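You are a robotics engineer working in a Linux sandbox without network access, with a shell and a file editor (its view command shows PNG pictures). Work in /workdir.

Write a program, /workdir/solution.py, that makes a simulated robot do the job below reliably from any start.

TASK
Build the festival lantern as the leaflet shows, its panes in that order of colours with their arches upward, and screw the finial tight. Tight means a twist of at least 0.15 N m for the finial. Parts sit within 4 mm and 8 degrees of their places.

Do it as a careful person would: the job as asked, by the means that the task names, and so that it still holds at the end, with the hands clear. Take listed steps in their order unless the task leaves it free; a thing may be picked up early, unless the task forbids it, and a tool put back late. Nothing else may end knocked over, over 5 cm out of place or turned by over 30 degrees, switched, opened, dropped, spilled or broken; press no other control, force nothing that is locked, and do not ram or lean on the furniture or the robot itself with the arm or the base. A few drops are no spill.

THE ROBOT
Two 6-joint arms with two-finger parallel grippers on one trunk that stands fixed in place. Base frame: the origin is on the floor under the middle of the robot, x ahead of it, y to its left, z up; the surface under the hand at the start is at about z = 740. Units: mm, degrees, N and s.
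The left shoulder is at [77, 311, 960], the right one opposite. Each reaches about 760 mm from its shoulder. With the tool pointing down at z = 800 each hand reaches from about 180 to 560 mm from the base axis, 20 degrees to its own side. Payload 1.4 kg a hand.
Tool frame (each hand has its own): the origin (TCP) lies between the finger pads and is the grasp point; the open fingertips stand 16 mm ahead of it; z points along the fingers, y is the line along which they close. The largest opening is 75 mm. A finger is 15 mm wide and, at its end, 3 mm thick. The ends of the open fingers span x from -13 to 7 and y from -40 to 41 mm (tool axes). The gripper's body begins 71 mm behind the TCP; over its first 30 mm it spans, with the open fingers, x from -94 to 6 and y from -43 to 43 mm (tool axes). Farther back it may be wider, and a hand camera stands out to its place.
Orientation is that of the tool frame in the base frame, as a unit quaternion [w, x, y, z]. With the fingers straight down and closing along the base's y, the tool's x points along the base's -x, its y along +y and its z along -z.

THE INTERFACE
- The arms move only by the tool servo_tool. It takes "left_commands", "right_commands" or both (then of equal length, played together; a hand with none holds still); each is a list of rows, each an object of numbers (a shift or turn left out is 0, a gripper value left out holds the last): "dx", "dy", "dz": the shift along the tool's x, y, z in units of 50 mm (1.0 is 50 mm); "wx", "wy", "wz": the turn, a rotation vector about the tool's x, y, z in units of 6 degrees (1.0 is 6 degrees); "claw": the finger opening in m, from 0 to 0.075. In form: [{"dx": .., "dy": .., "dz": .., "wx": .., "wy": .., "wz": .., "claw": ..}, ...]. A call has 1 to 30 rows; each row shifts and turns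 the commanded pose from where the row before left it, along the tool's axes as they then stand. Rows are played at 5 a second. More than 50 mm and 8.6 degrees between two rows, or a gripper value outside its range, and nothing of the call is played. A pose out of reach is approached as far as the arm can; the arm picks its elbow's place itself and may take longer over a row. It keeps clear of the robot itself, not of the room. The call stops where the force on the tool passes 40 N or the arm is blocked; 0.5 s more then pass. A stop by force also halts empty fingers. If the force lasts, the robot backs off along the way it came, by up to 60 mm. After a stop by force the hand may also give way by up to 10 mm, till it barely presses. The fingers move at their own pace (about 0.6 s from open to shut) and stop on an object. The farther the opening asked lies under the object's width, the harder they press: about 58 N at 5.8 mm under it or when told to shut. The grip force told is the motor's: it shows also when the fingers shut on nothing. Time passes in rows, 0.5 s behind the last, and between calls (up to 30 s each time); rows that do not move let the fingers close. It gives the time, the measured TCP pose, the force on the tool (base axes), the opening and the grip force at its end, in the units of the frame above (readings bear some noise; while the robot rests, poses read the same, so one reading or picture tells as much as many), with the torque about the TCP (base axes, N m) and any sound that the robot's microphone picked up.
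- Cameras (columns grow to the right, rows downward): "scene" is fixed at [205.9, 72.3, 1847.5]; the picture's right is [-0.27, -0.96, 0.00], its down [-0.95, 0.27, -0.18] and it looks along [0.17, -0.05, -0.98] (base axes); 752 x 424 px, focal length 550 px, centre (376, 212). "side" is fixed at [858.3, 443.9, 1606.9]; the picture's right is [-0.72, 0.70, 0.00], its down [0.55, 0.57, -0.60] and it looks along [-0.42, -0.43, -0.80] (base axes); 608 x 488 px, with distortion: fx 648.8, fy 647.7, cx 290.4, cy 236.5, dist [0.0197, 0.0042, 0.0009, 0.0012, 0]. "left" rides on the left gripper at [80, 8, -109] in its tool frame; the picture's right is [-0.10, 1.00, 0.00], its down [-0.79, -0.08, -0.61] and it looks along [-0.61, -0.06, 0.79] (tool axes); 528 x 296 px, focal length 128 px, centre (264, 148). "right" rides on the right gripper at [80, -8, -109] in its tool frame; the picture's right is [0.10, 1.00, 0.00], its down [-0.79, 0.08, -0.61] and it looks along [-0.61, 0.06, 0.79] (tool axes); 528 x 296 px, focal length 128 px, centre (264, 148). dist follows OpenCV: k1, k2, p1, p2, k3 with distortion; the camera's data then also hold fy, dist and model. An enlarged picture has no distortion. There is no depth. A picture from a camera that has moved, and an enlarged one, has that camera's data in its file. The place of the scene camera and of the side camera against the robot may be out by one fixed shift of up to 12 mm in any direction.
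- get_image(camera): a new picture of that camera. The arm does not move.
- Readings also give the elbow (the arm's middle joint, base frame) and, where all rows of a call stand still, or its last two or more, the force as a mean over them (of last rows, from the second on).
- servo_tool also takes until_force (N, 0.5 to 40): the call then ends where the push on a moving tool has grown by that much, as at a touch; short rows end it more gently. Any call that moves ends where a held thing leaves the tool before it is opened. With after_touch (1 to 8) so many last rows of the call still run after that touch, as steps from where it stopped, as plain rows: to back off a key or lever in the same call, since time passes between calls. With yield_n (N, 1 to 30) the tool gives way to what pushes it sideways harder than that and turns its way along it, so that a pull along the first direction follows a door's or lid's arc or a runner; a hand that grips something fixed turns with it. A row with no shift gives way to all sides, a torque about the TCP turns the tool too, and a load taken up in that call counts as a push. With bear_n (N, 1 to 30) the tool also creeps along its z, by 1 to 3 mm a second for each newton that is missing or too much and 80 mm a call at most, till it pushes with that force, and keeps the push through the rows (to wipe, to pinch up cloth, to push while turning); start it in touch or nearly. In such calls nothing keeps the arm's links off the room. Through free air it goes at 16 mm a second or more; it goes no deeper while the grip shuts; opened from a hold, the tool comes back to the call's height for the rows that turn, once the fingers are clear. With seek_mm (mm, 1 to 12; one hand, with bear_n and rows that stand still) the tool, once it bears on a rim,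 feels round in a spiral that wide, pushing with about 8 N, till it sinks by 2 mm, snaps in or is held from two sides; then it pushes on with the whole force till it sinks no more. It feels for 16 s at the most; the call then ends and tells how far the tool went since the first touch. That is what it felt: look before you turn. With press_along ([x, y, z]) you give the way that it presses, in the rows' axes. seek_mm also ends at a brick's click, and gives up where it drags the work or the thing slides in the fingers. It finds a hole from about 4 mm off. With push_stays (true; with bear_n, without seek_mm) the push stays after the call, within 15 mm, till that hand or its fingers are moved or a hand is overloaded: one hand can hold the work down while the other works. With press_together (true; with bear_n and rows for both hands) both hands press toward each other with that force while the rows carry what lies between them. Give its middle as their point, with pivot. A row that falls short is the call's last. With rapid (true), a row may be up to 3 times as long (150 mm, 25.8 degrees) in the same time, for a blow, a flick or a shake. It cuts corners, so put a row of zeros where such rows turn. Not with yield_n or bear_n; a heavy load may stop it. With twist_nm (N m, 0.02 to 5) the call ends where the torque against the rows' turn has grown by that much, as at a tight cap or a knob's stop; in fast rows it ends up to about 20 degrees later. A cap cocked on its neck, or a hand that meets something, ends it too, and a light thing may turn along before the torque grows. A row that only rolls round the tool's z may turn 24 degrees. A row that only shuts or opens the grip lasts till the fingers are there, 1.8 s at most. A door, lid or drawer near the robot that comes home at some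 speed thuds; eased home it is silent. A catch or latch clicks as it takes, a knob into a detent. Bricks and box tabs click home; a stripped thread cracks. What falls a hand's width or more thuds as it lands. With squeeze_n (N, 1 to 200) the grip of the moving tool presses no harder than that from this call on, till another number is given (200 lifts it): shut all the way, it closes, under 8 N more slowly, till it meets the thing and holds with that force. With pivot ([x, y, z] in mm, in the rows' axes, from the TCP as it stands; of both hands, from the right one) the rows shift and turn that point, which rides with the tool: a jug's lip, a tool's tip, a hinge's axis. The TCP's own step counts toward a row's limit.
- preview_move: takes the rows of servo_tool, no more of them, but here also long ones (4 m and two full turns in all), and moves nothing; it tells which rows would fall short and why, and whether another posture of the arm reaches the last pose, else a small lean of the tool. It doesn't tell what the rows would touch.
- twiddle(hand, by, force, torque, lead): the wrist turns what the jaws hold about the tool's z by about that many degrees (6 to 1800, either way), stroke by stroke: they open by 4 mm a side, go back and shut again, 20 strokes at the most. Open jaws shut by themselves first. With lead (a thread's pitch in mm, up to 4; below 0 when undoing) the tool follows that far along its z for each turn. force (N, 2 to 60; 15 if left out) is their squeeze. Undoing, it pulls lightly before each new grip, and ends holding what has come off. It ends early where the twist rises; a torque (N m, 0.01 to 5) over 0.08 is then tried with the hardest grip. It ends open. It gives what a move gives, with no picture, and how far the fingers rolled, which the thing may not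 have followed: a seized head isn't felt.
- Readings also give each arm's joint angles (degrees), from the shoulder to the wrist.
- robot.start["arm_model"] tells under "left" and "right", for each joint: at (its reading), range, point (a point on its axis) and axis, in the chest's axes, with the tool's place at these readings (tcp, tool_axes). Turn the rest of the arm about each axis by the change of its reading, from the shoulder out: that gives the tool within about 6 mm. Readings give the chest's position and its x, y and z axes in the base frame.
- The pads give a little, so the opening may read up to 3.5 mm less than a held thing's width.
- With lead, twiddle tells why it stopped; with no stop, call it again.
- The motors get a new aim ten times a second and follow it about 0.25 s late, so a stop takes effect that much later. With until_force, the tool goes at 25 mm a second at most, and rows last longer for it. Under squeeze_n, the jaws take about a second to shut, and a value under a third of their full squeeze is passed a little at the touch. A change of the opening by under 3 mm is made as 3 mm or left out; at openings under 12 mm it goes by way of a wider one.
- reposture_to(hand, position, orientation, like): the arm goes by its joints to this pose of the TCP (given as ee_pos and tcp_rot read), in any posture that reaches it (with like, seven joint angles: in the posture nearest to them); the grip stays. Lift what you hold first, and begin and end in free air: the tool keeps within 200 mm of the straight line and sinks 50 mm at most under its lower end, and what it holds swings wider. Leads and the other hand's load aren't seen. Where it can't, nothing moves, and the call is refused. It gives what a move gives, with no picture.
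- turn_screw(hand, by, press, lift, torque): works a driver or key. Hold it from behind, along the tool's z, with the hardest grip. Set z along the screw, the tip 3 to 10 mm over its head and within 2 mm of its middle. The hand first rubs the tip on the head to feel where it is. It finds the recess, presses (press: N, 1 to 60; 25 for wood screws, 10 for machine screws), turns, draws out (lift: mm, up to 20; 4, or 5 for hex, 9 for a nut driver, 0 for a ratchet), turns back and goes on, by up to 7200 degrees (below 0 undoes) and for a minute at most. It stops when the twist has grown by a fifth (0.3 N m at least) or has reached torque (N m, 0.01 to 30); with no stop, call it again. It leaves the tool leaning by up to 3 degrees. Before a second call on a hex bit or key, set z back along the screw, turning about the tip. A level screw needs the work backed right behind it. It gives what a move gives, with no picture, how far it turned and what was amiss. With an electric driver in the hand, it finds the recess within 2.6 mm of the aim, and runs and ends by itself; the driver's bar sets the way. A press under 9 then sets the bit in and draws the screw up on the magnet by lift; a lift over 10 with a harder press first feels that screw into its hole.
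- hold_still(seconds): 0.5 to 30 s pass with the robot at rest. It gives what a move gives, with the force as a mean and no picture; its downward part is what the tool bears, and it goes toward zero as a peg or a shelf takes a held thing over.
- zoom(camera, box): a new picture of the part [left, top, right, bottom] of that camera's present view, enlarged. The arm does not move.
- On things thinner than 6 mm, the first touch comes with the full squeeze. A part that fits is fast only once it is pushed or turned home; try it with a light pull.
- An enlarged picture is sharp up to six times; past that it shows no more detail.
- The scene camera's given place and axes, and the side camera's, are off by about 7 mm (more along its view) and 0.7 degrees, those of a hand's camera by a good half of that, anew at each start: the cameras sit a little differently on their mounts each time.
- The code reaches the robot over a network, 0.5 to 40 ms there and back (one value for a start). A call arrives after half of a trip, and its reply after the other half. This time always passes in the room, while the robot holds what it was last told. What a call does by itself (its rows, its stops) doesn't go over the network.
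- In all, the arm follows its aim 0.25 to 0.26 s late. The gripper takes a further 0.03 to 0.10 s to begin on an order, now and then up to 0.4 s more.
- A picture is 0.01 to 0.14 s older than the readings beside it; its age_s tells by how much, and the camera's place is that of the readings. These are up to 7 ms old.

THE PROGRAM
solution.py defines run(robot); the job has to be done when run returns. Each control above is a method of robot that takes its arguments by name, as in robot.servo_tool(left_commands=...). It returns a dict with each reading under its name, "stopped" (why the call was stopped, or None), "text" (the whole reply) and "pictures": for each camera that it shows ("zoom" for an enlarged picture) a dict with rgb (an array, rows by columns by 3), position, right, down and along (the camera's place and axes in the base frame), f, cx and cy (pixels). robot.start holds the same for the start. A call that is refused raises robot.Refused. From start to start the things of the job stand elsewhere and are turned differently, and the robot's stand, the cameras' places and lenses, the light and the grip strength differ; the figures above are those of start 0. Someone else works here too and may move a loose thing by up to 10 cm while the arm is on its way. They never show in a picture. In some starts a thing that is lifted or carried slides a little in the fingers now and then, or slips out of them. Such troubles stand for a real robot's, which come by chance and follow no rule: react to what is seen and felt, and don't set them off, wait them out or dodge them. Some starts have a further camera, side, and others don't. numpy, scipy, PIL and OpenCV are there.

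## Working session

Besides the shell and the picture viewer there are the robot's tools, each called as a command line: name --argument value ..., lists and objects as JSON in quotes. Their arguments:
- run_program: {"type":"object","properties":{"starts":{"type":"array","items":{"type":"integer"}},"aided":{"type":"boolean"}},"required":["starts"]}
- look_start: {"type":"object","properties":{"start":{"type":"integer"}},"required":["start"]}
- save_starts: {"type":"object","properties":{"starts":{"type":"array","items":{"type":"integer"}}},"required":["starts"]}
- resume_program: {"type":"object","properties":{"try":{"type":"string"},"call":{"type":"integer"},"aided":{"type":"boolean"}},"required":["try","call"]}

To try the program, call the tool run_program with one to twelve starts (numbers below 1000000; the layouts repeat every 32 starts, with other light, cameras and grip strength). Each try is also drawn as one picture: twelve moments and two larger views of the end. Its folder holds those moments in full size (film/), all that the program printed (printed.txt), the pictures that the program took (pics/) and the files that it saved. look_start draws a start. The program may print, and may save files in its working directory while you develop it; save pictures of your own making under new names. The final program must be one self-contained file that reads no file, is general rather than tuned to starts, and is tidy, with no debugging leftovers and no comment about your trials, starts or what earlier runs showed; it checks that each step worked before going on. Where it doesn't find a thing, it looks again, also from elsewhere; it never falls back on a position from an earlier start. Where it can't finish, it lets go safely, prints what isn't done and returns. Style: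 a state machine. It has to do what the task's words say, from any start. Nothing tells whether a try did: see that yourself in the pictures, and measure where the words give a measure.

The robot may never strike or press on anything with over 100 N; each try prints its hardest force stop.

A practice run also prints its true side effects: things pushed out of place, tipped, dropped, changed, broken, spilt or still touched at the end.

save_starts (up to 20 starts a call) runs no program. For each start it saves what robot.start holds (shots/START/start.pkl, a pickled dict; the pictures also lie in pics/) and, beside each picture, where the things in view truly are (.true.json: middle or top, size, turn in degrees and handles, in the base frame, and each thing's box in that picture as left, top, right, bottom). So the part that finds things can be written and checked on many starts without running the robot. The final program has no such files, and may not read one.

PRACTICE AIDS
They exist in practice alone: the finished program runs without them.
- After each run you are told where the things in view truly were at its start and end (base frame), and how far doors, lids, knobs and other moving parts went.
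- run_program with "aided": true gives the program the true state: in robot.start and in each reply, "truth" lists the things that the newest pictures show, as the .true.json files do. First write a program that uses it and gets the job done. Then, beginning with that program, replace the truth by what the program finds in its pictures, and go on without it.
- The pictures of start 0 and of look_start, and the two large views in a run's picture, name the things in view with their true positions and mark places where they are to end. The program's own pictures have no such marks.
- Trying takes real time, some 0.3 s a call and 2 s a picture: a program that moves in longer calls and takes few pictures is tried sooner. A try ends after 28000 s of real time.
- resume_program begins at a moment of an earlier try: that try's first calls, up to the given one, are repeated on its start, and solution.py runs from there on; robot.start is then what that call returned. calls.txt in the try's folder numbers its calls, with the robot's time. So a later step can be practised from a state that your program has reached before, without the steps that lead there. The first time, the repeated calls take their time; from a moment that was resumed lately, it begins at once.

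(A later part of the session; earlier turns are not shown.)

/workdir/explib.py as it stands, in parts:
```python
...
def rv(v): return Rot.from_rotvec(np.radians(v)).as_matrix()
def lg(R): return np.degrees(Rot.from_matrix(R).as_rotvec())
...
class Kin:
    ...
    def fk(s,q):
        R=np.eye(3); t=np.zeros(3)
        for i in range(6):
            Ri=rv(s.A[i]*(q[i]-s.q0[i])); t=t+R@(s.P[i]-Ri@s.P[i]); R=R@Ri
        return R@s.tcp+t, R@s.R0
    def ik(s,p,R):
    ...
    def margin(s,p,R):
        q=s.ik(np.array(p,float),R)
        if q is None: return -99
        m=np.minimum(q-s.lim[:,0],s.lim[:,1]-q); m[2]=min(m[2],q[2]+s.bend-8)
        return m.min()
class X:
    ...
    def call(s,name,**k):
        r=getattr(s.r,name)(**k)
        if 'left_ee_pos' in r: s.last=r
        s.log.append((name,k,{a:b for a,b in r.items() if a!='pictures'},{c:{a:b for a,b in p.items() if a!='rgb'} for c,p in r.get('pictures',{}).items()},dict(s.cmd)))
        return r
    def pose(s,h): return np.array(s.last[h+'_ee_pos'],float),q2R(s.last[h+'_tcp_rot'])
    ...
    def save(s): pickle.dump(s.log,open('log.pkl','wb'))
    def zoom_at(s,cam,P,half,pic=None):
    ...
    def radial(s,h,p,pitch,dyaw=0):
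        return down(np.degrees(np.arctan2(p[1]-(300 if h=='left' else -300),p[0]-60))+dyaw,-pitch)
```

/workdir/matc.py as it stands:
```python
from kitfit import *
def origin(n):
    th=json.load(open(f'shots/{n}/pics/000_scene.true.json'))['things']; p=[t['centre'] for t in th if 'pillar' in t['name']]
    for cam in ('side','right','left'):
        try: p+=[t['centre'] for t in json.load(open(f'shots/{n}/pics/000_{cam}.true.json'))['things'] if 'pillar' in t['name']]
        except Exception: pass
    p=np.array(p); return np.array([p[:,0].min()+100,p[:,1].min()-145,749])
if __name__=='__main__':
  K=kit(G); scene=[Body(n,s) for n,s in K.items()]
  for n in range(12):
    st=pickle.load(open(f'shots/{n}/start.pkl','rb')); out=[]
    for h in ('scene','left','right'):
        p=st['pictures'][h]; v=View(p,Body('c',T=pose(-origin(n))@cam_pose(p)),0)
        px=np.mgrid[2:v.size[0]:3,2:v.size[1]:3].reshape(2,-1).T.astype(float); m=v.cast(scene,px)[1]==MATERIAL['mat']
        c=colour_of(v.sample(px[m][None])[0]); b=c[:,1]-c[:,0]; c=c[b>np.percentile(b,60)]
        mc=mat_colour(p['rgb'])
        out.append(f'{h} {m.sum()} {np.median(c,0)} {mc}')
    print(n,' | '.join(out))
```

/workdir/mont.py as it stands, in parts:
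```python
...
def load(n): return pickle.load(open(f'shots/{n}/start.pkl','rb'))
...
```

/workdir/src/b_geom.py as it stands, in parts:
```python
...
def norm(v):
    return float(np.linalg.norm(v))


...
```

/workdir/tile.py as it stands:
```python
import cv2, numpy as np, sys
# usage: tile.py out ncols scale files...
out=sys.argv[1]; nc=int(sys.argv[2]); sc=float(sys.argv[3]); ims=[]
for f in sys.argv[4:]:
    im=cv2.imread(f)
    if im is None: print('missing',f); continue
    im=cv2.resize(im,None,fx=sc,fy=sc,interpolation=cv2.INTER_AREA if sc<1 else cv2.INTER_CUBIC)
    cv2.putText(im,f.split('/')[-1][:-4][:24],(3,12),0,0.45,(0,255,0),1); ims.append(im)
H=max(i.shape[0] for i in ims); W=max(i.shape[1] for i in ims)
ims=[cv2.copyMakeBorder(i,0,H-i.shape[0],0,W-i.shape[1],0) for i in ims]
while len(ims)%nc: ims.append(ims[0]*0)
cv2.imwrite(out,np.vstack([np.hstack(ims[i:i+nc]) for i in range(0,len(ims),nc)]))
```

View /workdir/v/a.png

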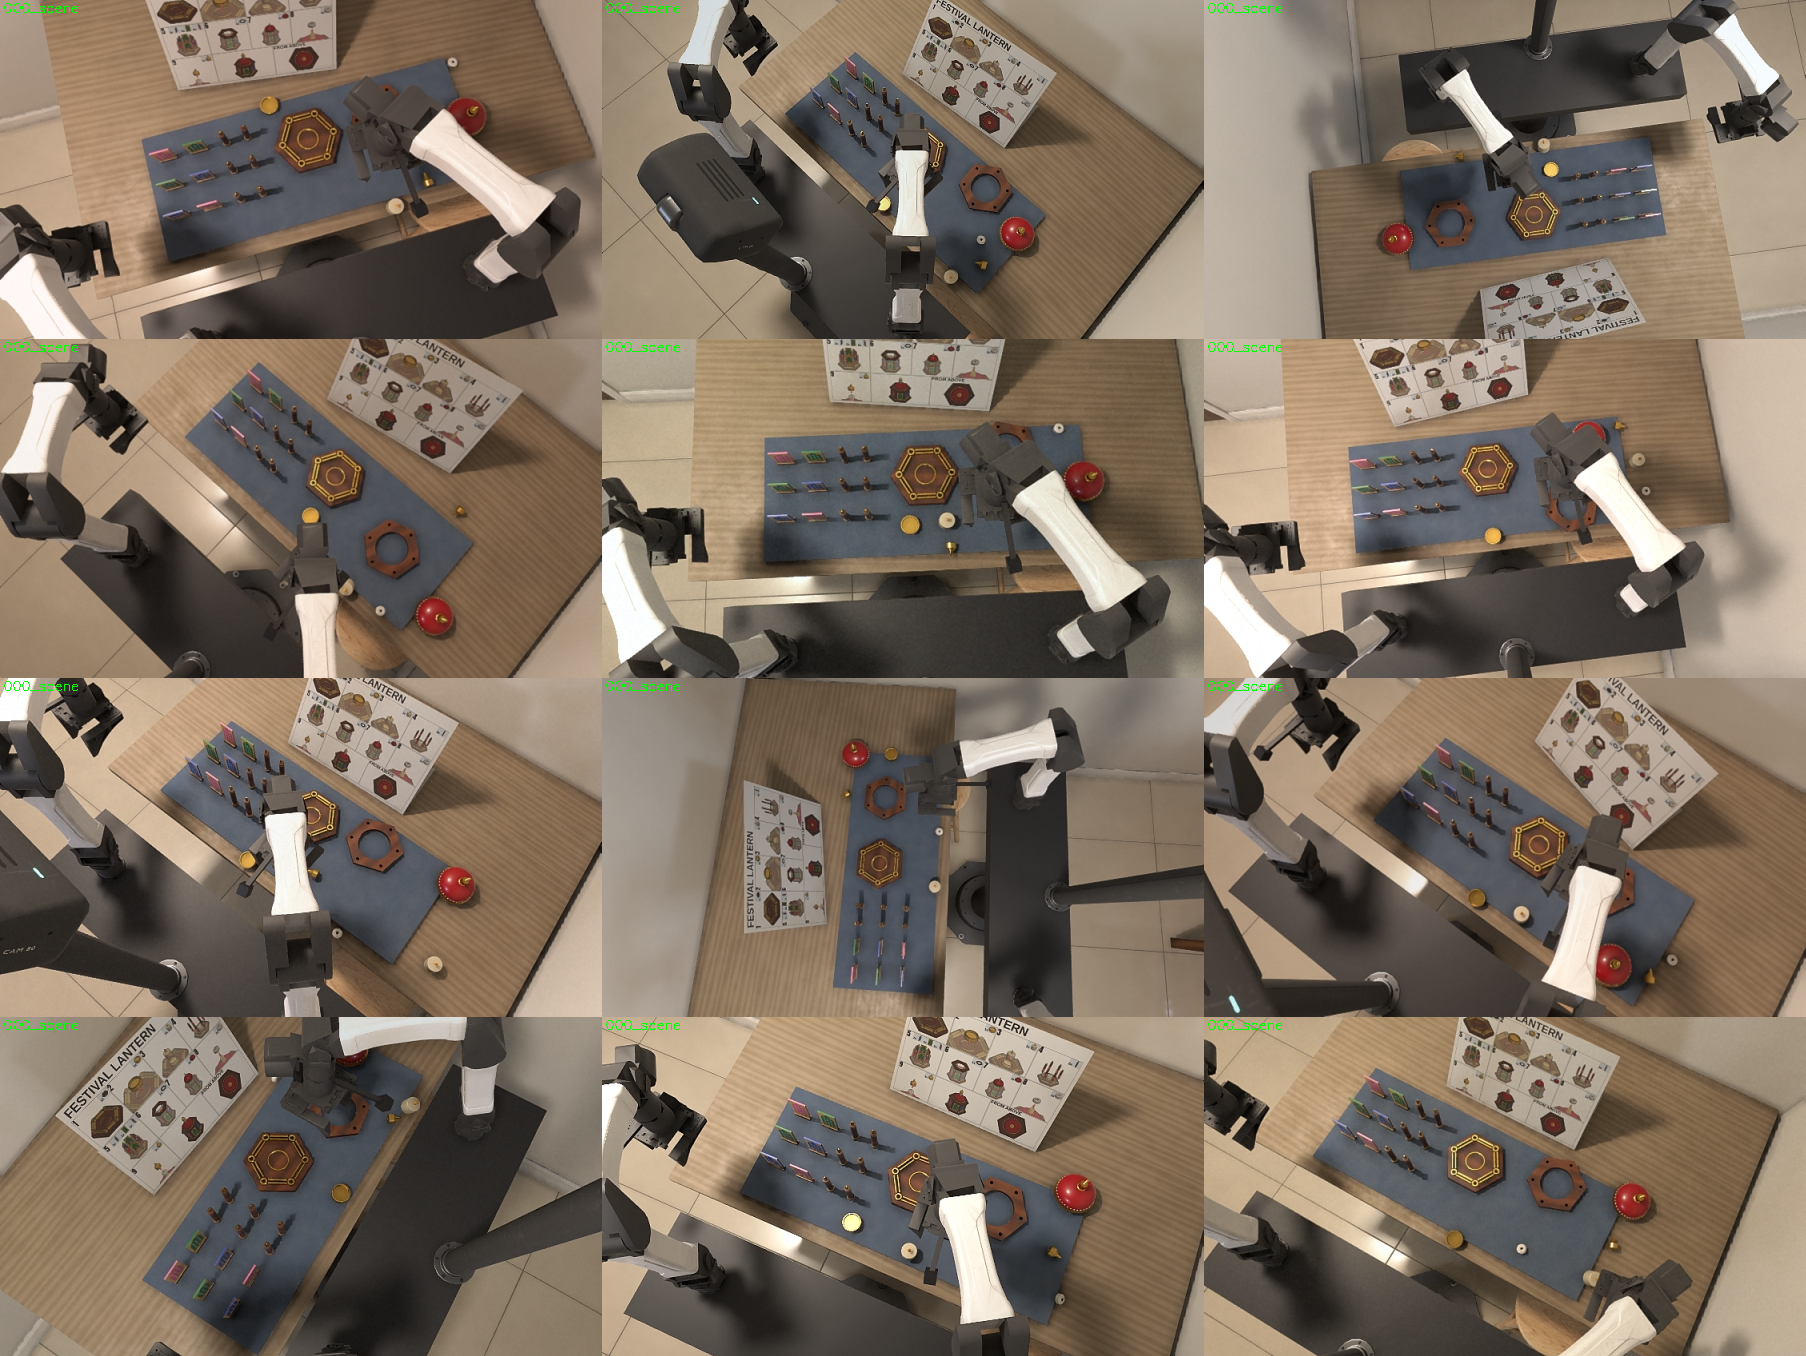

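```bash
cd /workdir && python3 tile.py v/a.png 3 0.85 runs/002_start0/pics/00[1-9]_zoom.png; for n in 0 1 2 3 4 5 6 7 8 9 10 11; do python3 - <<E
from matc import *
n=$n
o=origin(n); d={}
for cam in ('scene','side','left','right'):
    try:
        for t in json.load(open(f'shots/{n}/pics/000_{cam}.true.json'))['things']:
            if 'pillar' not in t['name'] and 'pane' not in t['name']: d[t['name'].split()[-1]]=(list(map(int,t['centre'])),t['tilt'],int(t['yaw']))
    except Exception as e: pass
print(n,o,d)
E
done
```

```text
0 [465. -30. 749.] {'holder': ([579, 41, 757], 0, 87), 'candle': ([244, -191, 766], 0, -164), 'ring': ([480, -230, 755], 0, -90), 'dome': ([413, -434, 794], 0, 62)}
1 [465.  20. 749.] {'holder': ([267, -12, 757], 0, 91), 'candle': ([245, -304, 770], 17, -90), 'ring': ([519, -204, 755], 0, 5), 'dome': ([474, -363, 794], 0, -86)}
2 [465. -80. 749.] {'holder': ([329, -5, 757], 0, 96), 'candle': ([245, -17, 770], 17, -35), 'ring': ([455, -347, 755], 0, -90), 'dome': ([481, -522, 790], 7, 107)}
3 [565.  70. 749.] {'holder': ([434, 47, 757], 0, 87), 'candle': ([351, -155, 771], 25, 16), 'ring': ([517, -179, 755], 0, -14), 'dome': ([454, -382, 790], 6, 48)}
4 [465. -30. 749.] {'holder': ([339, 14, 757], 0, 61), 'candle': ([344, -77, 775], 0, 105), 'ring': ([520, -244, 755], 0, 17), 'dome': ([431, -427, 794], 0, -45)}
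5 [465.  20. 749.] {'holder': ([267, 27, 757], 0, 140), 'candle': ([440, -426, 766], 0, -103), 'ring': ([331, -213, 755], 0, 163), 'dome': ([524, -290, 794], 0, -109)}
6 [515.  20. 749.] {'holder': ([305, 78, 754], 18, -59), 'candle': ([376, -472, 766], 0, -148), 'ring': ([556, -171, 755], 0, 170), 'dome': ([593, -416, 791], 8, -159)}
7 [515. -80. 749.] {'holder': ([504, -482, 757], 0, 40), 'candle': ([325, -13, 775], 0, -143), 'ring': ([514, -318, 755], 0, 90), 'dome': ([633, -473, 794], 0, 87)}
8 [465. -80. 749.] {'holder': ([258, -29, 755], 20, 122), 'candle': ([287, -147, 775], 0, 168), 'ring': ([480, -280, 755], 0, -90), 'dome': ([314, -394, 794], 0, 98)}
9 [415. -30. 749.] {'holder': ([241, -38, 757], 0, 87), 'candle': ([200, -336, 771], 22, 48), 'ring': ([357, -230, 755], 0, 98), 'dome': ([422, -401, 794], 0, 175)}
10 [465. -30. 749.] {'holder': ([306, 84, 757], 0, 64), 'candle': ([295, -74, 775], 0, 139), 'ring': ([480, -230, 755], 0, -90), 'dome': ([600, -399, 792], 10, 149)}
11 [515.  20. 749.] {'holder': ([304, -38, 754], 17, -35), 'candle': ([385, -405, 771], 24, 54), 'ring': ([569, -205, 755], 0, -70), 'dome': ([622, -410, 791], 9, 9)}
```

View /workdir/v/a.png

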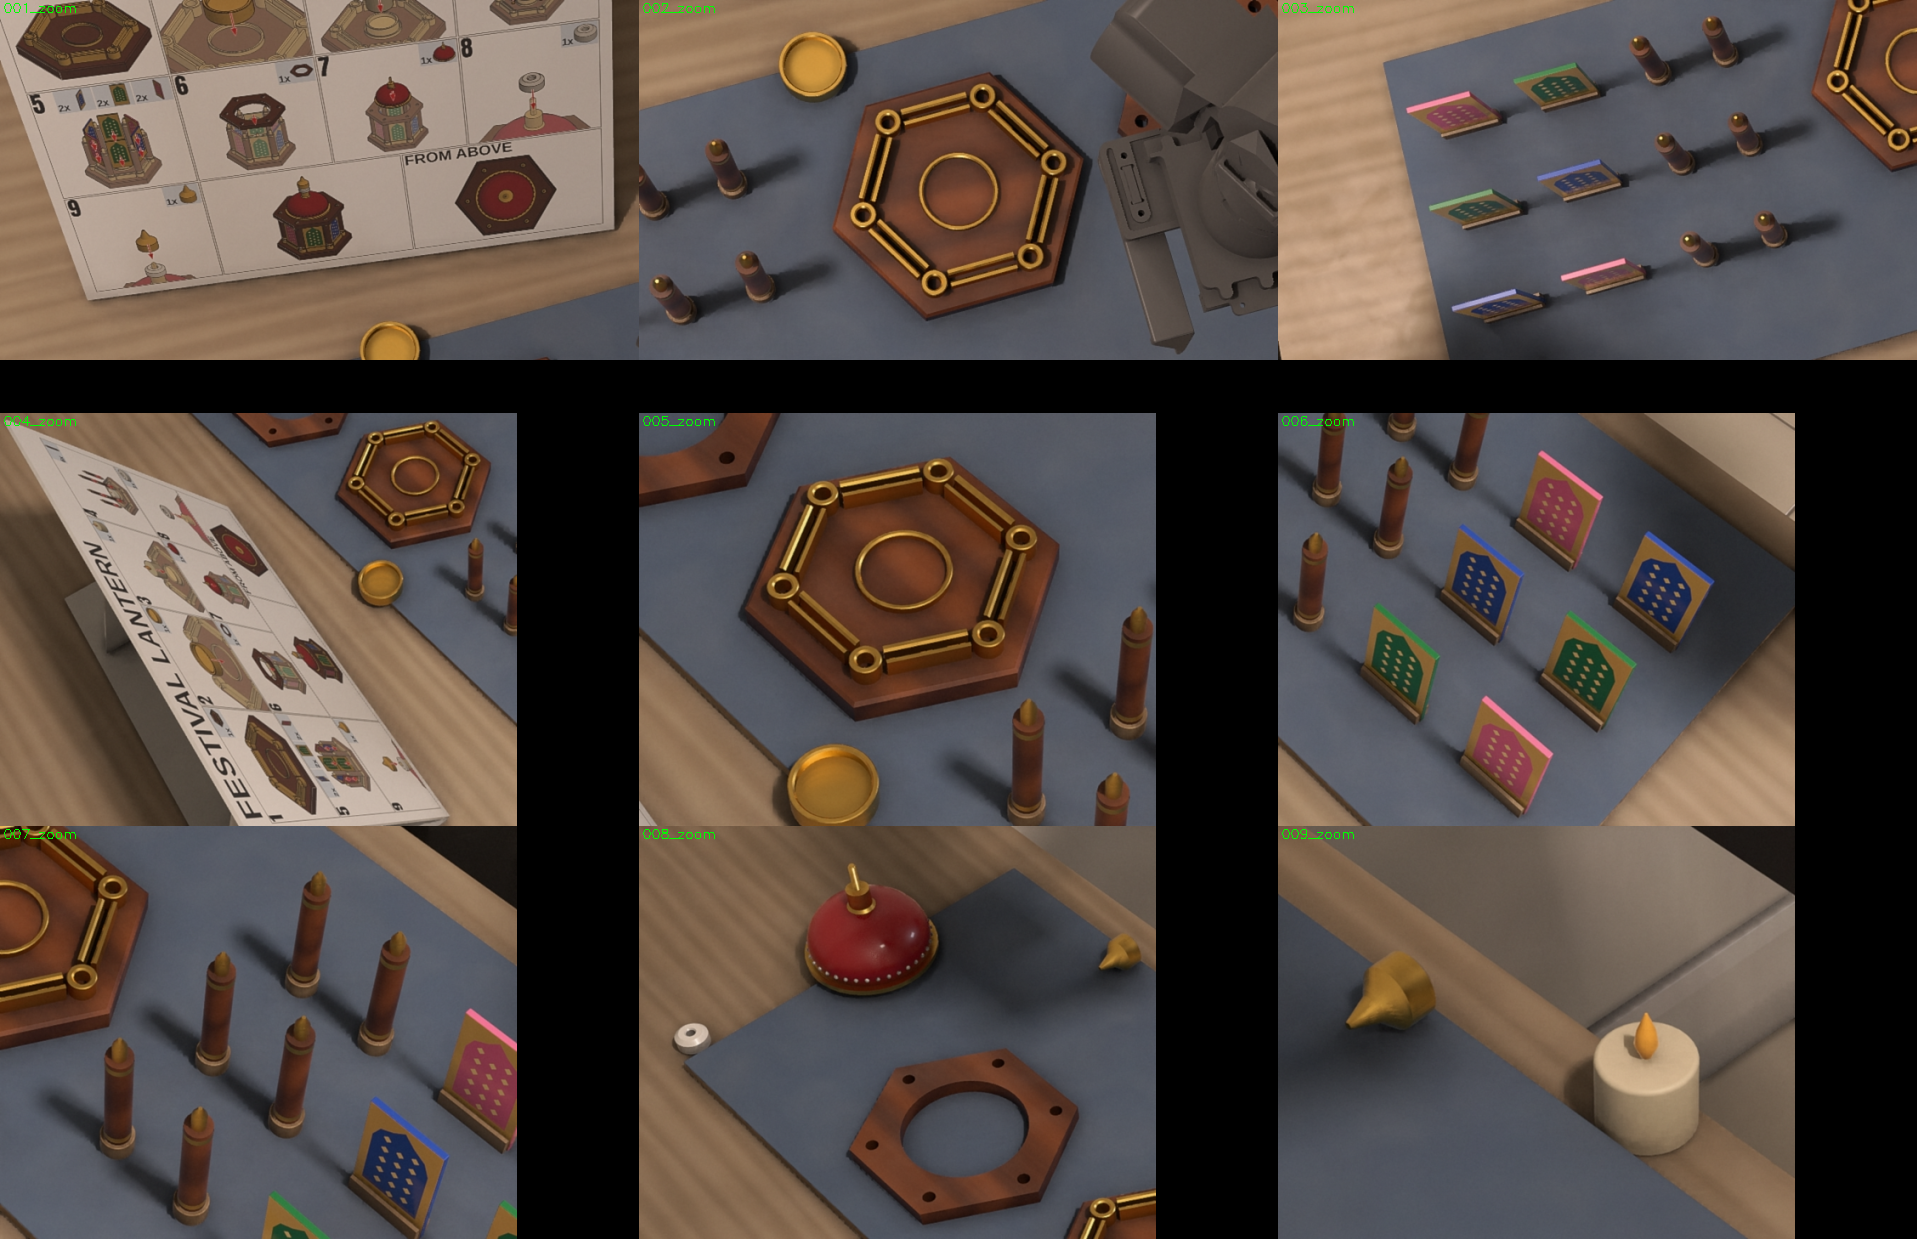

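```bash
cd /workdir && python3 - <<'E'
import pickle,numpy as np
np.set_printoptions(precision=2, suppress=True, linewidth=200)
st=pickle.load(open('shots/0/start.pkl','rb')); print(st.keys()); m=st['arm_model']['right']
for k,v in m.items(): print(k,v)
for n in range(12):
    st=pickle.load(open(f'shots/{n}/start.pkl','rb')); p=st['pictures']['scene']; print(n,np.array(p['position']),np.array(p['along']),p['f'],np.array(st['pictures']['side']['position']),st['left_ee_pos'],st['right_ee_pos'])
E
cat > e4.py <<'E'
def jgo(x,h,q1,claw=None,wait=0):
    K=x.K[h]; q0=K.ik(*x.cmd[h]); n=4
    while True:
        P=[K.fk(q0+(q1-q0)*u) for u in np.linspace(0,1,n+1)]
        if max(np.linalg.norm(a[0]-b[0]) for a,b in zip(P,P[1:]))<35 and max(np.linalg.norm(lg(a[1].T@b[1])) for a,b in zip(P,P[1:]))<7: break
        n+=2
    rows=[]
    for p,R in P[1:]: rows+=x.rows(h,p,R,50,8.5)
    rows+=[{'dx':0} for _ in range(wait)]
    if claw is not None: rows[0]['claw']=claw/1000
    for i in range(0,len(rows),30):
        r=x.call('servo_tool',**{h+'_commands':[{a:float(b) for a,b in y.items()} for y in rows[i:i+30]]})
        if r['stopped']: print('STOP',h,r['stopped']); x.cmd[h]=x.pose(h); return
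PTS=np.array([[0,40,16],[0,-40,16],[105,0,-105],[105,0,-135],[-94,60,-50],[-94,-60,-50],[7,65,-50],[7,-65,-50]])
def safe(K,q0,q1,O):
    for u in np.linspace(0,1,15):
        p,R=K.fk(q0+(q1-q0)*u); W=PTS@R.T+p
        if W[:,2].min()<880 or W[:,0].max()>O[0]+130 or W[:,0].min()<130 and abs(W[:,1]).min()<380: return False
    return True
def run(robot):
    x=X(robot); rng=np.random.default_rng(int(abs(robot.start['pictures']['scene']['position'][0])*10))
    th=robot.start['truth']; th=th['things'] if isinstance(th,dict) else th
    p=np.array([t['centre'] for t in th if 'pillar' in t['name']]); O=np.array([p[:,0].min()+100,p[:,1].max()-200,749]); print(O)
    park={}
    for h,s in (('left',1),('right',-1)):
        P=np.array([190,s*500,1000.]); park[h]=x.K[h].ik(P,x.radial(h,P,0)); jgo(x,h,park[h])
    x.call('get_image',camera='scene')
    if 'side' in robot.start['pictures']: x.call('get_image',camera='side')
    for P,hw in (([-40,230,20],210),([-40,-60,20],230),([-40,-350,20],230),([260,0,120],170)): x.zoom_at('scene',O+P,hw)
    for h,s in (('left',1),('right',-1)):
        K=x.K[h]; q=park[h]; k=0
        for tries in range(5000):
            P=O+[rng.uniform(-180,70),rng.uniform(-100,300) if s>0 else rng.uniform(-300,80),rng.uniform(140,200)]
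            R=x.radial(h,P,rng.uniform(0,45),rng.uniform(-45,45))@rv([0,0,rng.uniform(-90,90)*(rng.random()<.4)])
            if K.margin(P,R)<4 or not safe(K,q,K.ik(P,R),O): continue
            if k==13 and not safe(K,K.ik(P,R),park[h],O): continue
            q=K.ik(P,R); jgo(x,h,q,claw={1:40,2:12,3:75}.get(k),wait=1); x.call('get_image',camera=h)
            if k in (0,1,2): x.call('zoom',camera=h,box=[194,120,334,198.5])
            if k in (4,5): x.zoom_at(h,O+[0,0,20],90)
            k+=1
            if k==14: break
        jgo(x,h,park[h])
    x.save()
E
cat explib.py e4.py > solution.py
```

```text
dict_keys(['stopped', 'text', 'time_s', 'left_ee_pos', 'left_tcp_rot', 'left_ft_force', 'left_torque', 'left_finger_gap', 'left_gripper_force', 'left_joint angles', 'left_elbow', 'right_ee_pos', 'right_tcp_rot', 'right_ft_force', 'right_torque', 'right_finger_gap', 'right_gripper_force', 'right_joint angles', 'right_elbow', 'chest position', 'chest axes', 'pictures', 'arm_model'])
at [29.25, 12.71, 0.0, 87.22, 79.95, 89.73, 29.07]
range [[-148.0, 173.0], [-88.0, 118.0], [0.0, 0.0], [2.0, 175.0], [-88.0, 88.0], [2.0, 178.0], [-118.0, 118.0]]
point [[60.0, -300.0, -40.9], [77.4, -290.2, 0.0], [77.4, -290.2, 0.0], [128.1, -261.8, 257.5], [347.7, -138.8, 274.3], [382.3, -119.5, 200.4], [347.8, -138.6, 165.0]]
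axis [[0.0, 0.0, 1.0], [-0.4886, 0.8725, 0.0], [0.0, 0.0, 0.0], [-0.4886, 0.8725, 0.0], [-0.4886, 0.8725, 0.0], [-0.8725, -0.4886, -0.002], [-0.0005, 0.0051, -1.0]]
slides [False, False, False, False, False, False, False]
tcp [303.8, -138.1, 34.1]
tool_axes [[-1.0, -0.0031, 0.0005], [-0.0031, 1.0, 0.0051], [-0.0005, 0.0051, -1.0]]
0 [ 205.9   72.3 1847.5] [ 0.17 -0.05 -0.98] 550.5 [ 858.3  443.9 1606.9] [263.2, 458.7, 968.5] [303.8, -138.1, 994.1]
1 [  41.7 -288.7 2133.6] [ 0.23  0.22 -0.95] 582.5 [ 673.5 -415.3 1673.1] [242.5, 482.7, 1019.4] [266.8, -62.9, 991.8]
2 [ 494.8 -171.1 2267.4] [-0.1   0.01 -1.  ] 582.5 [  32.3  514.3 1672. ] [261.7, 463.5, 969.0] [298.6, -149.7, 969.6]
3 [ 276.3  -58.9 1880.3] [ 0.14  0.12 -0.98] 502.2 [ 425.5  755.1 1570. ] [228.1, 497.0, 969.0] [266.5, -61.9, 969.6]
4 [ 203.    32.1 1852.8] [ 0.17 -0.01 -0.98] 549.6 [ 846.5  536.8 1528.9] [261.9, 463.6, 968.5] [305.7, -137.1, 996.6]
5 [ 221.     0.1 1850.3] [ 0.12 -0.02 -0.99] 465.8 [ 512.2  736.5 1492.1] [247.8, 471.2, 1018.8] [304.3, -138.4, 1017.3]
6 [  72.1 -275.1 1841.2] [ 0.31  0.24 -0.92] 528.1 [ 926.8 -471.  1615.1] [232.9, 491.8, 1027.1] [268.0, -55.1, 969.6]
7 [ 419.7   78.3 1894.9] [ 0.01 -0.19 -0.98] 416.6 [-149.5  443.3 2002.7] [288.3, 425.0, 968.9] [309.3, -244.9, 969.3]
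8 [ 126.6 -197.4 1828.4] [ 0.25  0.18 -0.95] 529.1 [ 447.   645.1 1555.6] [281.0, 428.9, 966.8] [325.3, -222.6, 969.7]
9 [ 171.1  264.4 1815. ] [ 0.15 -0.25 -0.95] 563.9 [ 865.9  444.  1535.5] [252.0, 468.0, 1016.4] [315.0, -111.4, 969.7]
10 [ 163.4 -109.7 1900.5] [ 0.23  0.1  -0.97] 582.5 [ 914.7 -223.7 1733.9] [259.7, 463.3, 968.5] [312.2, -121.0, 969.6]
11 [ 186.4 -232.5 1894.2] [ 0.24  0.13 -0.96] 546.4 [ 904.  -426.5 1670.3] [239.1, 484.3, 968.7] [280.1, -437.8, 968.2]
```

run_program --starts '[32,33,34,35,38,39,40,41]' --aided true

```text
start 32: the program ran to its end; ended at 91 s after 76 calls; force stops 0; side effects: none; picture: runs/006_start32/film.png
truly, at the start (base frame, mm): lantern pillar middle [365.0, 115.0, 802.0], turned -90.0 degrees; lantern pane middle [365.0, 242.0, 792.0], turned -90.0 degrees; lantern pillar middle [440.0, 115.0, 802.0], turned -90.0 degrees; lantern pane middle [440.0, 322.0, 792.0], turned -90.0 degrees; lantern pillar middle [515.0, 115.0, 802.0], turned -90.0 degrees; lantern pane middle [440.0, 242.0, 792.0], turned -90.0 degrees; lantern pillar middle [365.0, 170.0, 802.0], turned -90.0 degrees; lantern pane middle [515.0, 322.0, 792.0], turned -90.0 degrees; lantern pillar middle [440.0, 170.0, 802.0], turned -90.0 degrees; lantern pane middle [515.0, 242.0, 792.0], turned -90.0 degrees; lantern pillar middle [515.0, 170.0, 802.0], turned -90.0 degrees; lantern pane middle [365.0, 322.0, 792.0], turned -90.0 degrees; candle holder middle [579.0, 41.0, 757.0], turned 87.0 degrees; battery candle middle [244.0, -191.0, 766.0], turned -164.0 degrees; roof ring middle [480.0, -230.0, 755.0], turned -90.0 degrees; lantern dome middle [413.0, -434.0, 794.0], turned 62.0 degrees
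truly, at the end (base frame, mm): lantern pillar middle [365.0, 115.0, 802.0], turned -90.0 degrees; lantern pane middle [365.0, 242.0, 792.0], turned -90.0 degrees; lantern pillar middle [440.0, 115.0, 802.0], turned -90.0 degrees; lantern pane middle [440.0, 322.0, 792.0], turned -90.0 degrees; lantern pillar middle [515.0, 115.0, 802.0], turned -90.0 degrees; lantern pane middle [440.0, 242.0, 792.0], turned -90.0 degrees; lantern pillar middle [365.0, 170.0, 802.0], turned -90.0 degrees; lantern pane middle [515.0, 322.0, 792.0], turned -90.0 degrees; lantern pillar middle [440.0, 170.0, 802.0], turned -90.0 degrees; lantern pane middle [515.0, 242.0, 792.0], turned -90.0 degrees; lantern pillar middle [515.0, 170.0, 802.0], turned -90.0 degrees; lantern pane middle [365.0, 322.0, 792.0], turned -90.0 degrees; candle holder middle [579.0, 41.0, 757.0], turned 87.0 degrees; battery candle middle [244.0, -191.0, 766.0], turned -164.0 degrees; roof ring middle [480.0, -230.0, 755.0], turned -90.0 degrees; lantern dome middle [413.0, -434.0, 794.0], turned 62.0 degrees
[465. -30. 749.]

start 33: the program ran to its end; ended at 98 s after 76 calls; force stops 0; side effects: none; picture: runs/006_start33/film.png
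truly, at the start (base frame, mm): lantern pillar middle [365.0, 165.0, 802.0], turned -90.0 degrees; lantern pane middle [365.0, 292.0, 792.0], turned -90.0 degrees; lantern pillar middle [440.0, 165.0, 802.0], turned -90.0 degrees; lantern pane middle [440.0, 372.0, 792.0], turned -90.0 degrees; lantern pillar middle [515.0, 165.0, 802.0], turned -90.0 degrees; lantern pane middle [440.0, 292.0, 792.0], turned -90.0 degrees; lantern pillar middle [365.0, 220.0, 802.0], turned -90.0 degrees; lantern pane middle [515.0, 372.0, 792.0], turned -90.0 degrees; lantern pillar middle [440.0, 220.0, 802.0], turned -90.0 degrees; lantern pane middle [515.0, 292.0, 792.0], turned -90.0 degrees; lantern pillar middle [515.0, 220.0, 802.0], turned -90.0 degrees; lantern pane middle [365.0, 372.0, 792.0], turned -90.0 degrees; candle holder middle [267.0, -12.0, 757.0], turned 91.0 degrees; battery candle middle [245.0, -304.0, 770.0], turned -90.0 degrees; roof ring middle [519.0, -204.0, 755.0], turned 5.0 degrees; lantern dome middle [474.0, -363.0, 794.0], turned -86.0 degrees
truly, at the end (base frame, mm): lantern pillar middle [365.0, 165.0, 802.0], turned -90.0 degrees; lantern pane middle [365.0, 292.0, 792.0], turned -90.0 degrees; lantern pillar middle [440.0, 165.0, 802.0], turned -90.0 degrees; lantern pane middle [440.0, 372.0, 792.0], turned -90.0 degrees; lantern pillar middle [515.0, 165.0, 802.0], turned -90.0 degrees; lantern pane middle [440.0, 292.0, 792.0], turned -90.0 degrees; lantern pillar middle [365.0, 220.0, 802.0], turned -90.0 degrees; lantern pane middle [515.0, 372.0, 792.0], turned -90.0 degrees; lantern pillar middle [440.0, 220.0, 802.0], turned -90.0 degrees; lantern pane middle [515.0, 292.0, 792.0], turned -90.0 degrees; lantern pillar middle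 [515.0, 220.0, 802.0], turned -90.0 degrees; lantern pane middle [365.0, 372.0, 792.0], turned -90.0 degrees; candle holder middle [267.0, -12.0, 757.0], turned 91.0 degrees; battery candle middle [245.0, -304.0, 770.0], turned -90.0 degrees; roof ring middle [519.0, -204.0, 755.0], turned 5.0 degrees; lantern dome middle [474.0, -363.0, 794.0], turned -86.0 degrees
[465.  20. 749.]

start 34: the program ran to its end; ended at 100 s after 76 calls; force stops 0; side effects: none; picture: runs/006_start34/film.png
truly, at the start (base frame, mm): lantern pillar middle [365.0, 65.0, 802.0], turned -90.0 degrees; lantern pane middle [365.0, 192.0, 792.0], turned -90.0 degrees; lantern pillar middle [440.0, 65.0, 802.0], turned -90.0 degrees; lantern pane middle [440.0, 272.0, 792.0], turned -90.0 degrees; lantern pillar middle [515.0, 65.0, 802.0], turned -90.0 degrees; lantern pane middle [440.0, 192.0, 792.0], turned -90.0 degrees; lantern pillar middle [365.0, 120.0, 802.0], turned -90.0 degrees; lantern pane middle [515.0, 272.0, 792.0], turned -90.0 degrees; lantern pillar middle [440.0, 120.0, 802.0], turned -90.0 degrees; lantern pane middle [515.0, 192.0, 792.0], turned -90.0 degrees; lantern pillar middle [515.0, 120.0, 802.0], turned -90.0 degrees; lantern pane middle [365.0, 272.0, 792.0], turned -90.0 degrees; candle holder middle [329.0, -5.0, 757.0], turned 96.0 degrees; battery candle middle [245.0, -17.0, 770.0], turned -35.0 degrees; roof ring middle [455.0, -347.0, 755.0], turned -90.0 degrees; lantern dome middle [481.0, -522.0, 790.0], turned 106.0 degrees
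truly, at the end (base frame, mm): lantern pillar middle [365.0, 65.0, 802.0], turned -90.0 degrees; lantern pane middle [365.0, 192.0, 792.0], turned -90.0 degrees; lantern pillar middle [440.0, 65.0, 802.0], turned -90.0 degrees; lantern pane middle [440.0, 272.0, 792.0], turned -90.0 degrees; lantern pillar middle [515.0, 65.0, 802.0], turned -90.0 degrees; lantern pane middle [440.0, 192.0, 792.0], turned -90.0 degrees; lantern pillar middle [365.0, 120.0, 802.0], turned -90.0 degrees; lantern pane middle [515.0, 272.0, 792.0], turned -90.0 degrees; lantern pillar middle [440.0, 120.0, 802.0], turned -90.0 degrees; lantern pane middle [515.0, 192.0, 792.0], turned -90.0 degrees; lantern pillar middle [515.0, 120.0, 802.0], turned -90.0 degrees; lantern pane middle [365.0, 272.0, 792.0], turned -90.0 degrees; candle holder middle [329.0, -5.0, 757.0], turned 96.0 degrees; battery candle middle [245.0, -17.0, 770.0], turned -35.0 degrees; roof ring middle [455.0, -347.0, 755.0], turned -90.0 degrees; lantern dome middle [481.0, -522.0, 790.0], turned 106.0 degrees
[465. -80. 749.]

start 35: the program ran to its end; ended at 87 s after 76 calls; force stops 0; side effects: none; picture: runs/006_start35/film.png
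truly, at the start (base frame, mm): lantern pillar middle [465.0, 215.0, 802.0], turned -90.0 degrees; lantern pane middle [465.0, 342.0, 792.0], turned -90.0 degrees; lantern pillar middle [540.0, 215.0, 802.0], turned -90.0 degrees; lantern pane middle [540.0, 422.0, 792.0], turned -90.0 degrees; lantern pillar middle [615.0, 215.0, 802.0], turned -90.0 degrees; lantern pane middle [540.0, 342.0, 792.0], turned -90.0 degrees; lantern pillar middle [465.0, 270.0, 802.0], turned -90.0 degrees; lantern pane middle [615.0, 422.0, 792.0], turned -90.0 degrees; lantern pillar middle [540.0, 270.0, 802.0], turned -90.0 degrees; lantern pane middle [615.0, 342.0, 792.0], turned -90.0 degrees; lantern pillar middle [615.0, 270.0, 802.0], turned -90.0 degrees; lantern pane middle [465.0, 422.0, 792.0], turned -90.0 degrees; candle holder middle [434.0, 47.0, 757.0], turned 87.0 degrees; battery candle middle [351.0, -155.0, 771.0], turned 16.0 degrees; roof ring middle [517.0, -179.0, 755.0], turned -14.0 degrees; lantern dome middle [454.0, -382.0, 790.0], turned 48.0 degrees
truly, at the end (base frame, mm): lantern pillar middle [465.0, 215.0, 802.0], turned -90.0 degrees; lantern pane middle [465.0, 342.0, 792.0], turned -90.0 degrees; lantern pillar middle [540.0, 215.0, 802.0], turned -90.0 degrees; lantern pane middle [540.0, 422.0, 792.0], turned -90.0 degrees; lantern pillar middle [615.0, 215.0, 802.0], turned -90.0 degrees; lantern pane middle [540.0, 342.0, 792.0], turned -90.0 degrees; lantern pillar middle [465.0, 270.0, 802.0], turned -90.0 degrees; lantern pane middle [615.0, 422.0, 792.0], turned -90.0 degrees; lantern pillar middle [540.0, 270.0, 802.0], turned -90.0 degrees; lantern pane middle [615.0, 342.0, 792.0], turned -90.0 degrees; lantern pillar middle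 [615.0, 270.0, 802.0], turned -90.0 degrees; lantern pane middle [465.0, 422.0, 792.0], turned -90.0 degrees; candle holder middle [434.0, 47.0, 757.0], turned 87.0 degrees; battery candle middle [351.0, -155.0, 771.0], turned 16.0 degrees; roof ring middle [517.0, -179.0, 755.0], turned -14.0 degrees; lantern dome middle [454.0, -382.0, 790.0], turned 48.0 degrees
[565.  70. 749.]

start 38: the program ran to its end; ended at 92 s after 76 calls; force stops 0; side effects: none; picture: runs/006_start38/film.png
truly, at the start (base frame, mm): lantern pillar middle [415.0, 165.0, 802.0], turned -90.0 degrees; lantern pane middle [415.0, 292.0, 792.0], turned -90.0 degrees; lantern pillar middle [490.0, 165.0, 802.0], turned -90.0 degrees; lantern pane middle [490.0, 372.0, 792.0], turned -90.0 degrees; lantern pillar middle [565.0, 165.0, 802.0], turned -90.0 degrees; lantern pane middle [490.0, 292.0, 792.0], turned -90.0 degrees; lantern pillar middle [415.0, 220.0, 802.0], turned -90.0 degrees; lantern pane middle [565.0, 372.0, 792.0], turned -90.0 degrees; lantern pillar middle [490.0, 220.0, 802.0], turned -90.0 degrees; lantern pane middle [565.0, 292.0, 792.0], turned -90.0 degrees; lantern pillar middle [565.0, 220.0, 802.0], turned -90.0 degrees; lantern pane middle [415.0, 372.0, 792.0], turned -90.0 degrees; candle holder middle [305.0, 78.0, 754.0], turned -59.0 degrees; battery candle middle [376.0, -472.0, 766.0], turned -148.0 degrees; roof ring middle [556.0, -171.0, 755.0], turned 170.0 degrees; lantern dome middle [593.0, -415.0, 791.0], turned -159.0 degrees
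truly, at the end (base frame, mm): lantern pillar middle [415.0, 165.0, 802.0], turned -90.0 degrees; lantern pane middle [415.0, 292.0, 792.0], turned -90.0 degrees; lantern pillar middle [490.0, 165.0, 802.0], turned -90.0 degrees; lantern pane middle [490.0, 372.0, 792.0], turned -90.0 degrees; lantern pillar middle [565.0, 165.0, 802.0], turned -90.0 degrees; lantern pane middle [490.0, 292.0, 792.0], turned -90.0 degrees; lantern pillar middle [415.0, 220.0, 802.0], turned -90.0 degrees; lantern pane middle [565.0, 372.0, 792.0], turned -90.0 degrees; lantern pillar middle [490.0, 220.0, 802.0], turned -90.0 degrees; lantern pane middle [565.0, 292.0, 792.0], turned -90.0 degrees; lantern pillar middle [565.0, 220.0, 802.0], turned -90.0 degrees; lantern pane middle [415.0, 372.0, 792.0], turned -90.0 degrees; candle holder middle [305.0, 78.0, 754.0], turned -59.0 degrees; battery candle middle [376.0, -472.0, 766.0], turned -148.0 degrees; roof ring middle [556.0, -171.0, 755.0], turned 170.0 degrees; lantern dome middle [593.0, -415.0, 791.0], turned -159.0 degrees
[515.  20. 749.]

start 39: the program ran to its end; ended at 90 s after 76 calls; force stops 0; side effects: none; picture: runs/006_start39/film.png
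truly, at the start (base frame, mm): lantern pillar middle [415.0, 65.0, 802.0], turned -90.0 degrees; lantern pane middle [415.0, 192.0, 792.0], turned -90.0 degrees; lantern pillar middle [490.0, 65.0, 802.0], turned -90.0 degrees; lantern pane middle [490.0, 272.0, 792.0], turned -90.0 degrees; lantern pillar middle [565.0, 65.0, 802.0], turned -90.0 degrees; lantern pane middle [490.0, 192.0, 792.0], turned -90.0 degrees; lantern pillar middle [415.0, 120.0, 802.0], turned -90.0 degrees; lantern pane middle [565.0, 272.0, 792.0], turned -90.0 degrees; lantern pillar middle [490.0, 120.0, 802.0], turned -90.0 degrees; lantern pane middle [565.0, 192.0, 792.0], turned -90.0 degrees; lantern pillar middle [565.0, 120.0, 802.0], turned -90.0 degrees; lantern pane middle [415.0, 272.0, 792.0], turned -90.0 degrees; candle holder middle [504.0, -482.0, 757.0], turned 40.0 degrees; battery candle middle [325.0, -13.0, 775.0], turned -143.0 degrees; roof ring middle [514.0, -318.0, 755.0], turned 90.0 degrees; lantern dome middle [633.0, -473.0, 794.0], turned 87.0 degrees
truly, at the end (base frame, mm): lantern pillar middle [415.0, 65.0, 802.0], turned -90.0 degrees; lantern pane middle [415.0, 192.0, 792.0], turned -90.0 degrees; lantern pillar middle [490.0, 65.0, 802.0], turned -90.0 degrees; lantern pane middle [490.0, 272.0, 792.0], turned -90.0 degrees; lantern pillar middle [565.0, 65.0, 802.0], turned -90.0 degrees; lantern pane middle [490.0, 192.0, 792.0], turned -90.0 degrees; lantern pillar middle [415.0, 120.0, 802.0], turned -90.0 degrees; lantern pane middle [565.0, 272.0, 792.0], turned -90.0 degrees; lantern pillar middle [490.0, 120.0, 802.0], turned -90.0 degrees; lantern pane middle [565.0, 192.0, 792.0], turned -90.0 degrees; lantern pillar middle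 [565.0, 120.0, 802.0], turned -90.0 degrees; lantern pane middle [415.0, 272.0, 792.0], turned -90.0 degrees; candle holder middle [504.0, -482.0, 757.0], turned 40.0 degrees; battery candle middle [325.0, -13.0, 775.0], turned -143.0 degrees; roof ring middle [514.0, -318.0, 755.0], turned 90.0 degrees; lantern dome middle [633.0, -473.0, 794.0], turned 87.0 degrees
[515. -80. 749.]

start 40: the program ran to its end; ended at 95 s after 76 calls; force stops 0; side effects: none; picture: runs/006_start40/film.png
truly, at the start (base frame, mm): lantern pillar middle [365.0, 65.0, 802.0], turned -90.0 degrees; lantern pane middle [365.0, 192.0, 792.0], turned -90.0 degrees; lantern pillar middle [440.0, 65.0, 802.0], turned -90.0 degrees; lantern pane middle [440.0, 272.0, 792.0], turned -90.0 degrees; lantern pillar middle [515.0, 65.0, 802.0], turned -90.0 degrees; lantern pane middle [440.0, 192.0, 792.0], turned -90.0 degrees; lantern pillar middle [365.0, 120.0, 802.0], turned -90.0 degrees; lantern pane middle [515.0, 272.0, 792.0], turned -90.0 degrees; lantern pillar middle [440.0, 120.0, 802.0], turned -90.0 degrees; lantern pane middle [515.0, 192.0, 792.0], turned -90.0 degrees; lantern pillar middle [515.0, 120.0, 802.0], turned -90.0 degrees; lantern pane middle [365.0, 272.0, 792.0], turned -90.0 degrees; candle holder middle [258.0, -29.0, 755.0], turned 122.0 degrees; battery candle middle [287.0, -147.0, 775.0], turned 168.0 degrees; roof ring middle [480.0, -280.0, 755.0], turned -90.0 degrees; lantern dome middle [314.0, -394.0, 794.0], turned 98.0 degrees
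truly, at the end (base frame, mm): lantern pillar middle [365.0, 65.0, 802.0], turned -90.0 degrees; lantern pane middle [365.0, 192.0, 792.0], turned -90.0 degrees; lantern pillar middle [440.0, 65.0, 802.0], turned -90.0 degrees; lantern pane middle [440.0, 272.0, 792.0], turned -90.0 degrees; lantern pillar middle [515.0, 65.0, 802.0], turned -90.0 degrees; lantern pane middle [440.0, 192.0, 792.0], turned -90.0 degrees; lantern pillar middle [365.0, 120.0, 802.0], turned -90.0 degrees; lantern pane middle [515.0, 272.0, 792.0], turned -90.0 degrees; lantern pillar middle [440.0, 120.0, 802.0], turned -90.0 degrees; lantern pane middle [515.0, 192.0, 792.0], turned -90.0 degrees; lantern pillar middle [515.0, 120.0, 802.0], turned -90.0 degrees; lantern pane middle [365.0, 272.0, 792.0], turned -90.0 degrees; candle holder middle [258.0, -29.0, 755.0], turned 122.0 degrees; battery candle middle [287.0, -147.0, 775.0], turned 168.0 degrees; roof ring middle [480.0, -280.0, 755.0], turned -90.0 degrees; lantern dome middle [314.0, -394.0, 794.0], turned 98.0 degrees
[465. -80. 749.]

start 41: the program ran to its end; ended at 99 s after 76 calls; force stops 0; side effects: none; picture: runs/006_start41/film.png
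truly, at the start (base frame, mm): lantern pillar middle [315.0, 115.0, 802.0], turned -90.0 degrees; lantern pane middle [315.0, 242.0, 792.0], turned -90.0 degrees; lantern pillar middle [390.0, 115.0, 802.0], turned -90.0 degrees; lantern pane middle [390.0, 322.0, 792.0], turned -90.0 degrees; lantern pillar middle [465.0, 115.0, 802.0], turned -90.0 degrees; lantern pane middle [390.0, 242.0, 792.0], turned -90.0 degrees; lantern pillar middle [315.0, 170.0, 802.0], turned -90.0 degrees; lantern pane middle [465.0, 322.0, 792.0], turned -90.0 degrees; lantern pillar middle [390.0, 170.0, 802.0], turned -90.0 degrees; lantern pane middle [465.0, 242.0, 792.0], turned -90.0 degrees; lantern pillar middle [465.0, 170.0, 802.0], turned -90.0 degrees; lantern pane middle [315.0, 322.0, 792.0], turned -90.0 degrees; candle holder middle [241.0, -38.0, 757.0], turned 87.0 degrees; battery candle middle [200.0, -336.0, 771.0], turned 48.0 degrees; roof ring middle [357.0, -230.0, 755.0], turned 98.0 degrees; lantern dome middle [422.0, -401.0, 794.0], turned 175.0 degrees
truly, at the end (base frame, mm): lantern pillar middle [315.0, 115.0, 802.0], turned -90.0 degrees; lantern pane middle [315.0, 242.0, 792.0], turned -90.0 degrees; lantern pillar middle [390.0, 115.0, 802.0], turned -90.0 degrees; lantern pane middle [390.0, 322.0, 792.0], turned -90.0 degrees; lantern pillar middle [465.0, 115.0, 802.0], turned -90.0 degrees; lantern pane middle [390.0, 242.0, 792.0], turned -90.0 degrees; lantern pillar middle [315.0, 170.0, 802.0], turned -90.0 degrees; lantern pane middle [465.0, 322.0, 792.0], turned -90.0 degrees; lantern pillar middle [390.0, 170.0, 802.0], turned -90.0 degrees; lantern pane middle [465.0, 242.0, 792.0], turned -90.0 degrees; lantern pillar middle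 [465.0, 170.0, 802.0], turned -90.0 degrees; lantern pane middle [315.0, 322.0, 792.0], turned -90.0 degrees; candle holder middle [241.0, -38.0, 757.0], turned 87.0 degrees; battery candle middle [200.0, -336.0, 771.0], turned 48.0 degrees; roof ring middle [357.0, -230.0, 755.0], turned 98.0 degrees; lantern dome middle [422.0, -401.0, 794.0], turned 175.0 degrees
[415. -30. 749.]
```

```bash
cd /workdir; ls runs/006_start32/pics | head -30 | tr '\n' ' '; python3 tile.py v/a.png 3 0.85 runs/006_start*/pics/008_zoom.png; python3 tile.py v/b.png 3 0.85 runs/006_start*/pics/003_scene.png
```

```text
000_left.json 000_left.png 000_right.json 000_right.png 000_scene.json 000_scene.png 000_side.json 000_side.png 004_scene.json 004_scene.png 005_side.json 005_side.png 006_zoom.json 006_zoom.png 007_zoom.json 007_zoom.png 008_zoom.json 008_zoom.png 009_zoom.json 009_zoom.png 012_left.json 012_left.png 013_zoom.json 013_zoom.png 015_left.json 015_left.png 016_zoom.json 016_zoom.png 019_left.json 019_left.png missing runs/006_start*/pics/003_scene.png[ WARN:0@0.007] global loadsave.cpp:275 findDecoder imread_('runs/006_start*/pics/003_scene.png'): can't open/read file: check file path/integrity
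Traceback (most recent call last):
  File "/workdir/tile.py", line 9, in <module>
    H=max(i.shape[0] for i in ims); W=max(i.shape[1] for i in ims)
ValueError: max() iterable argument is empty
```

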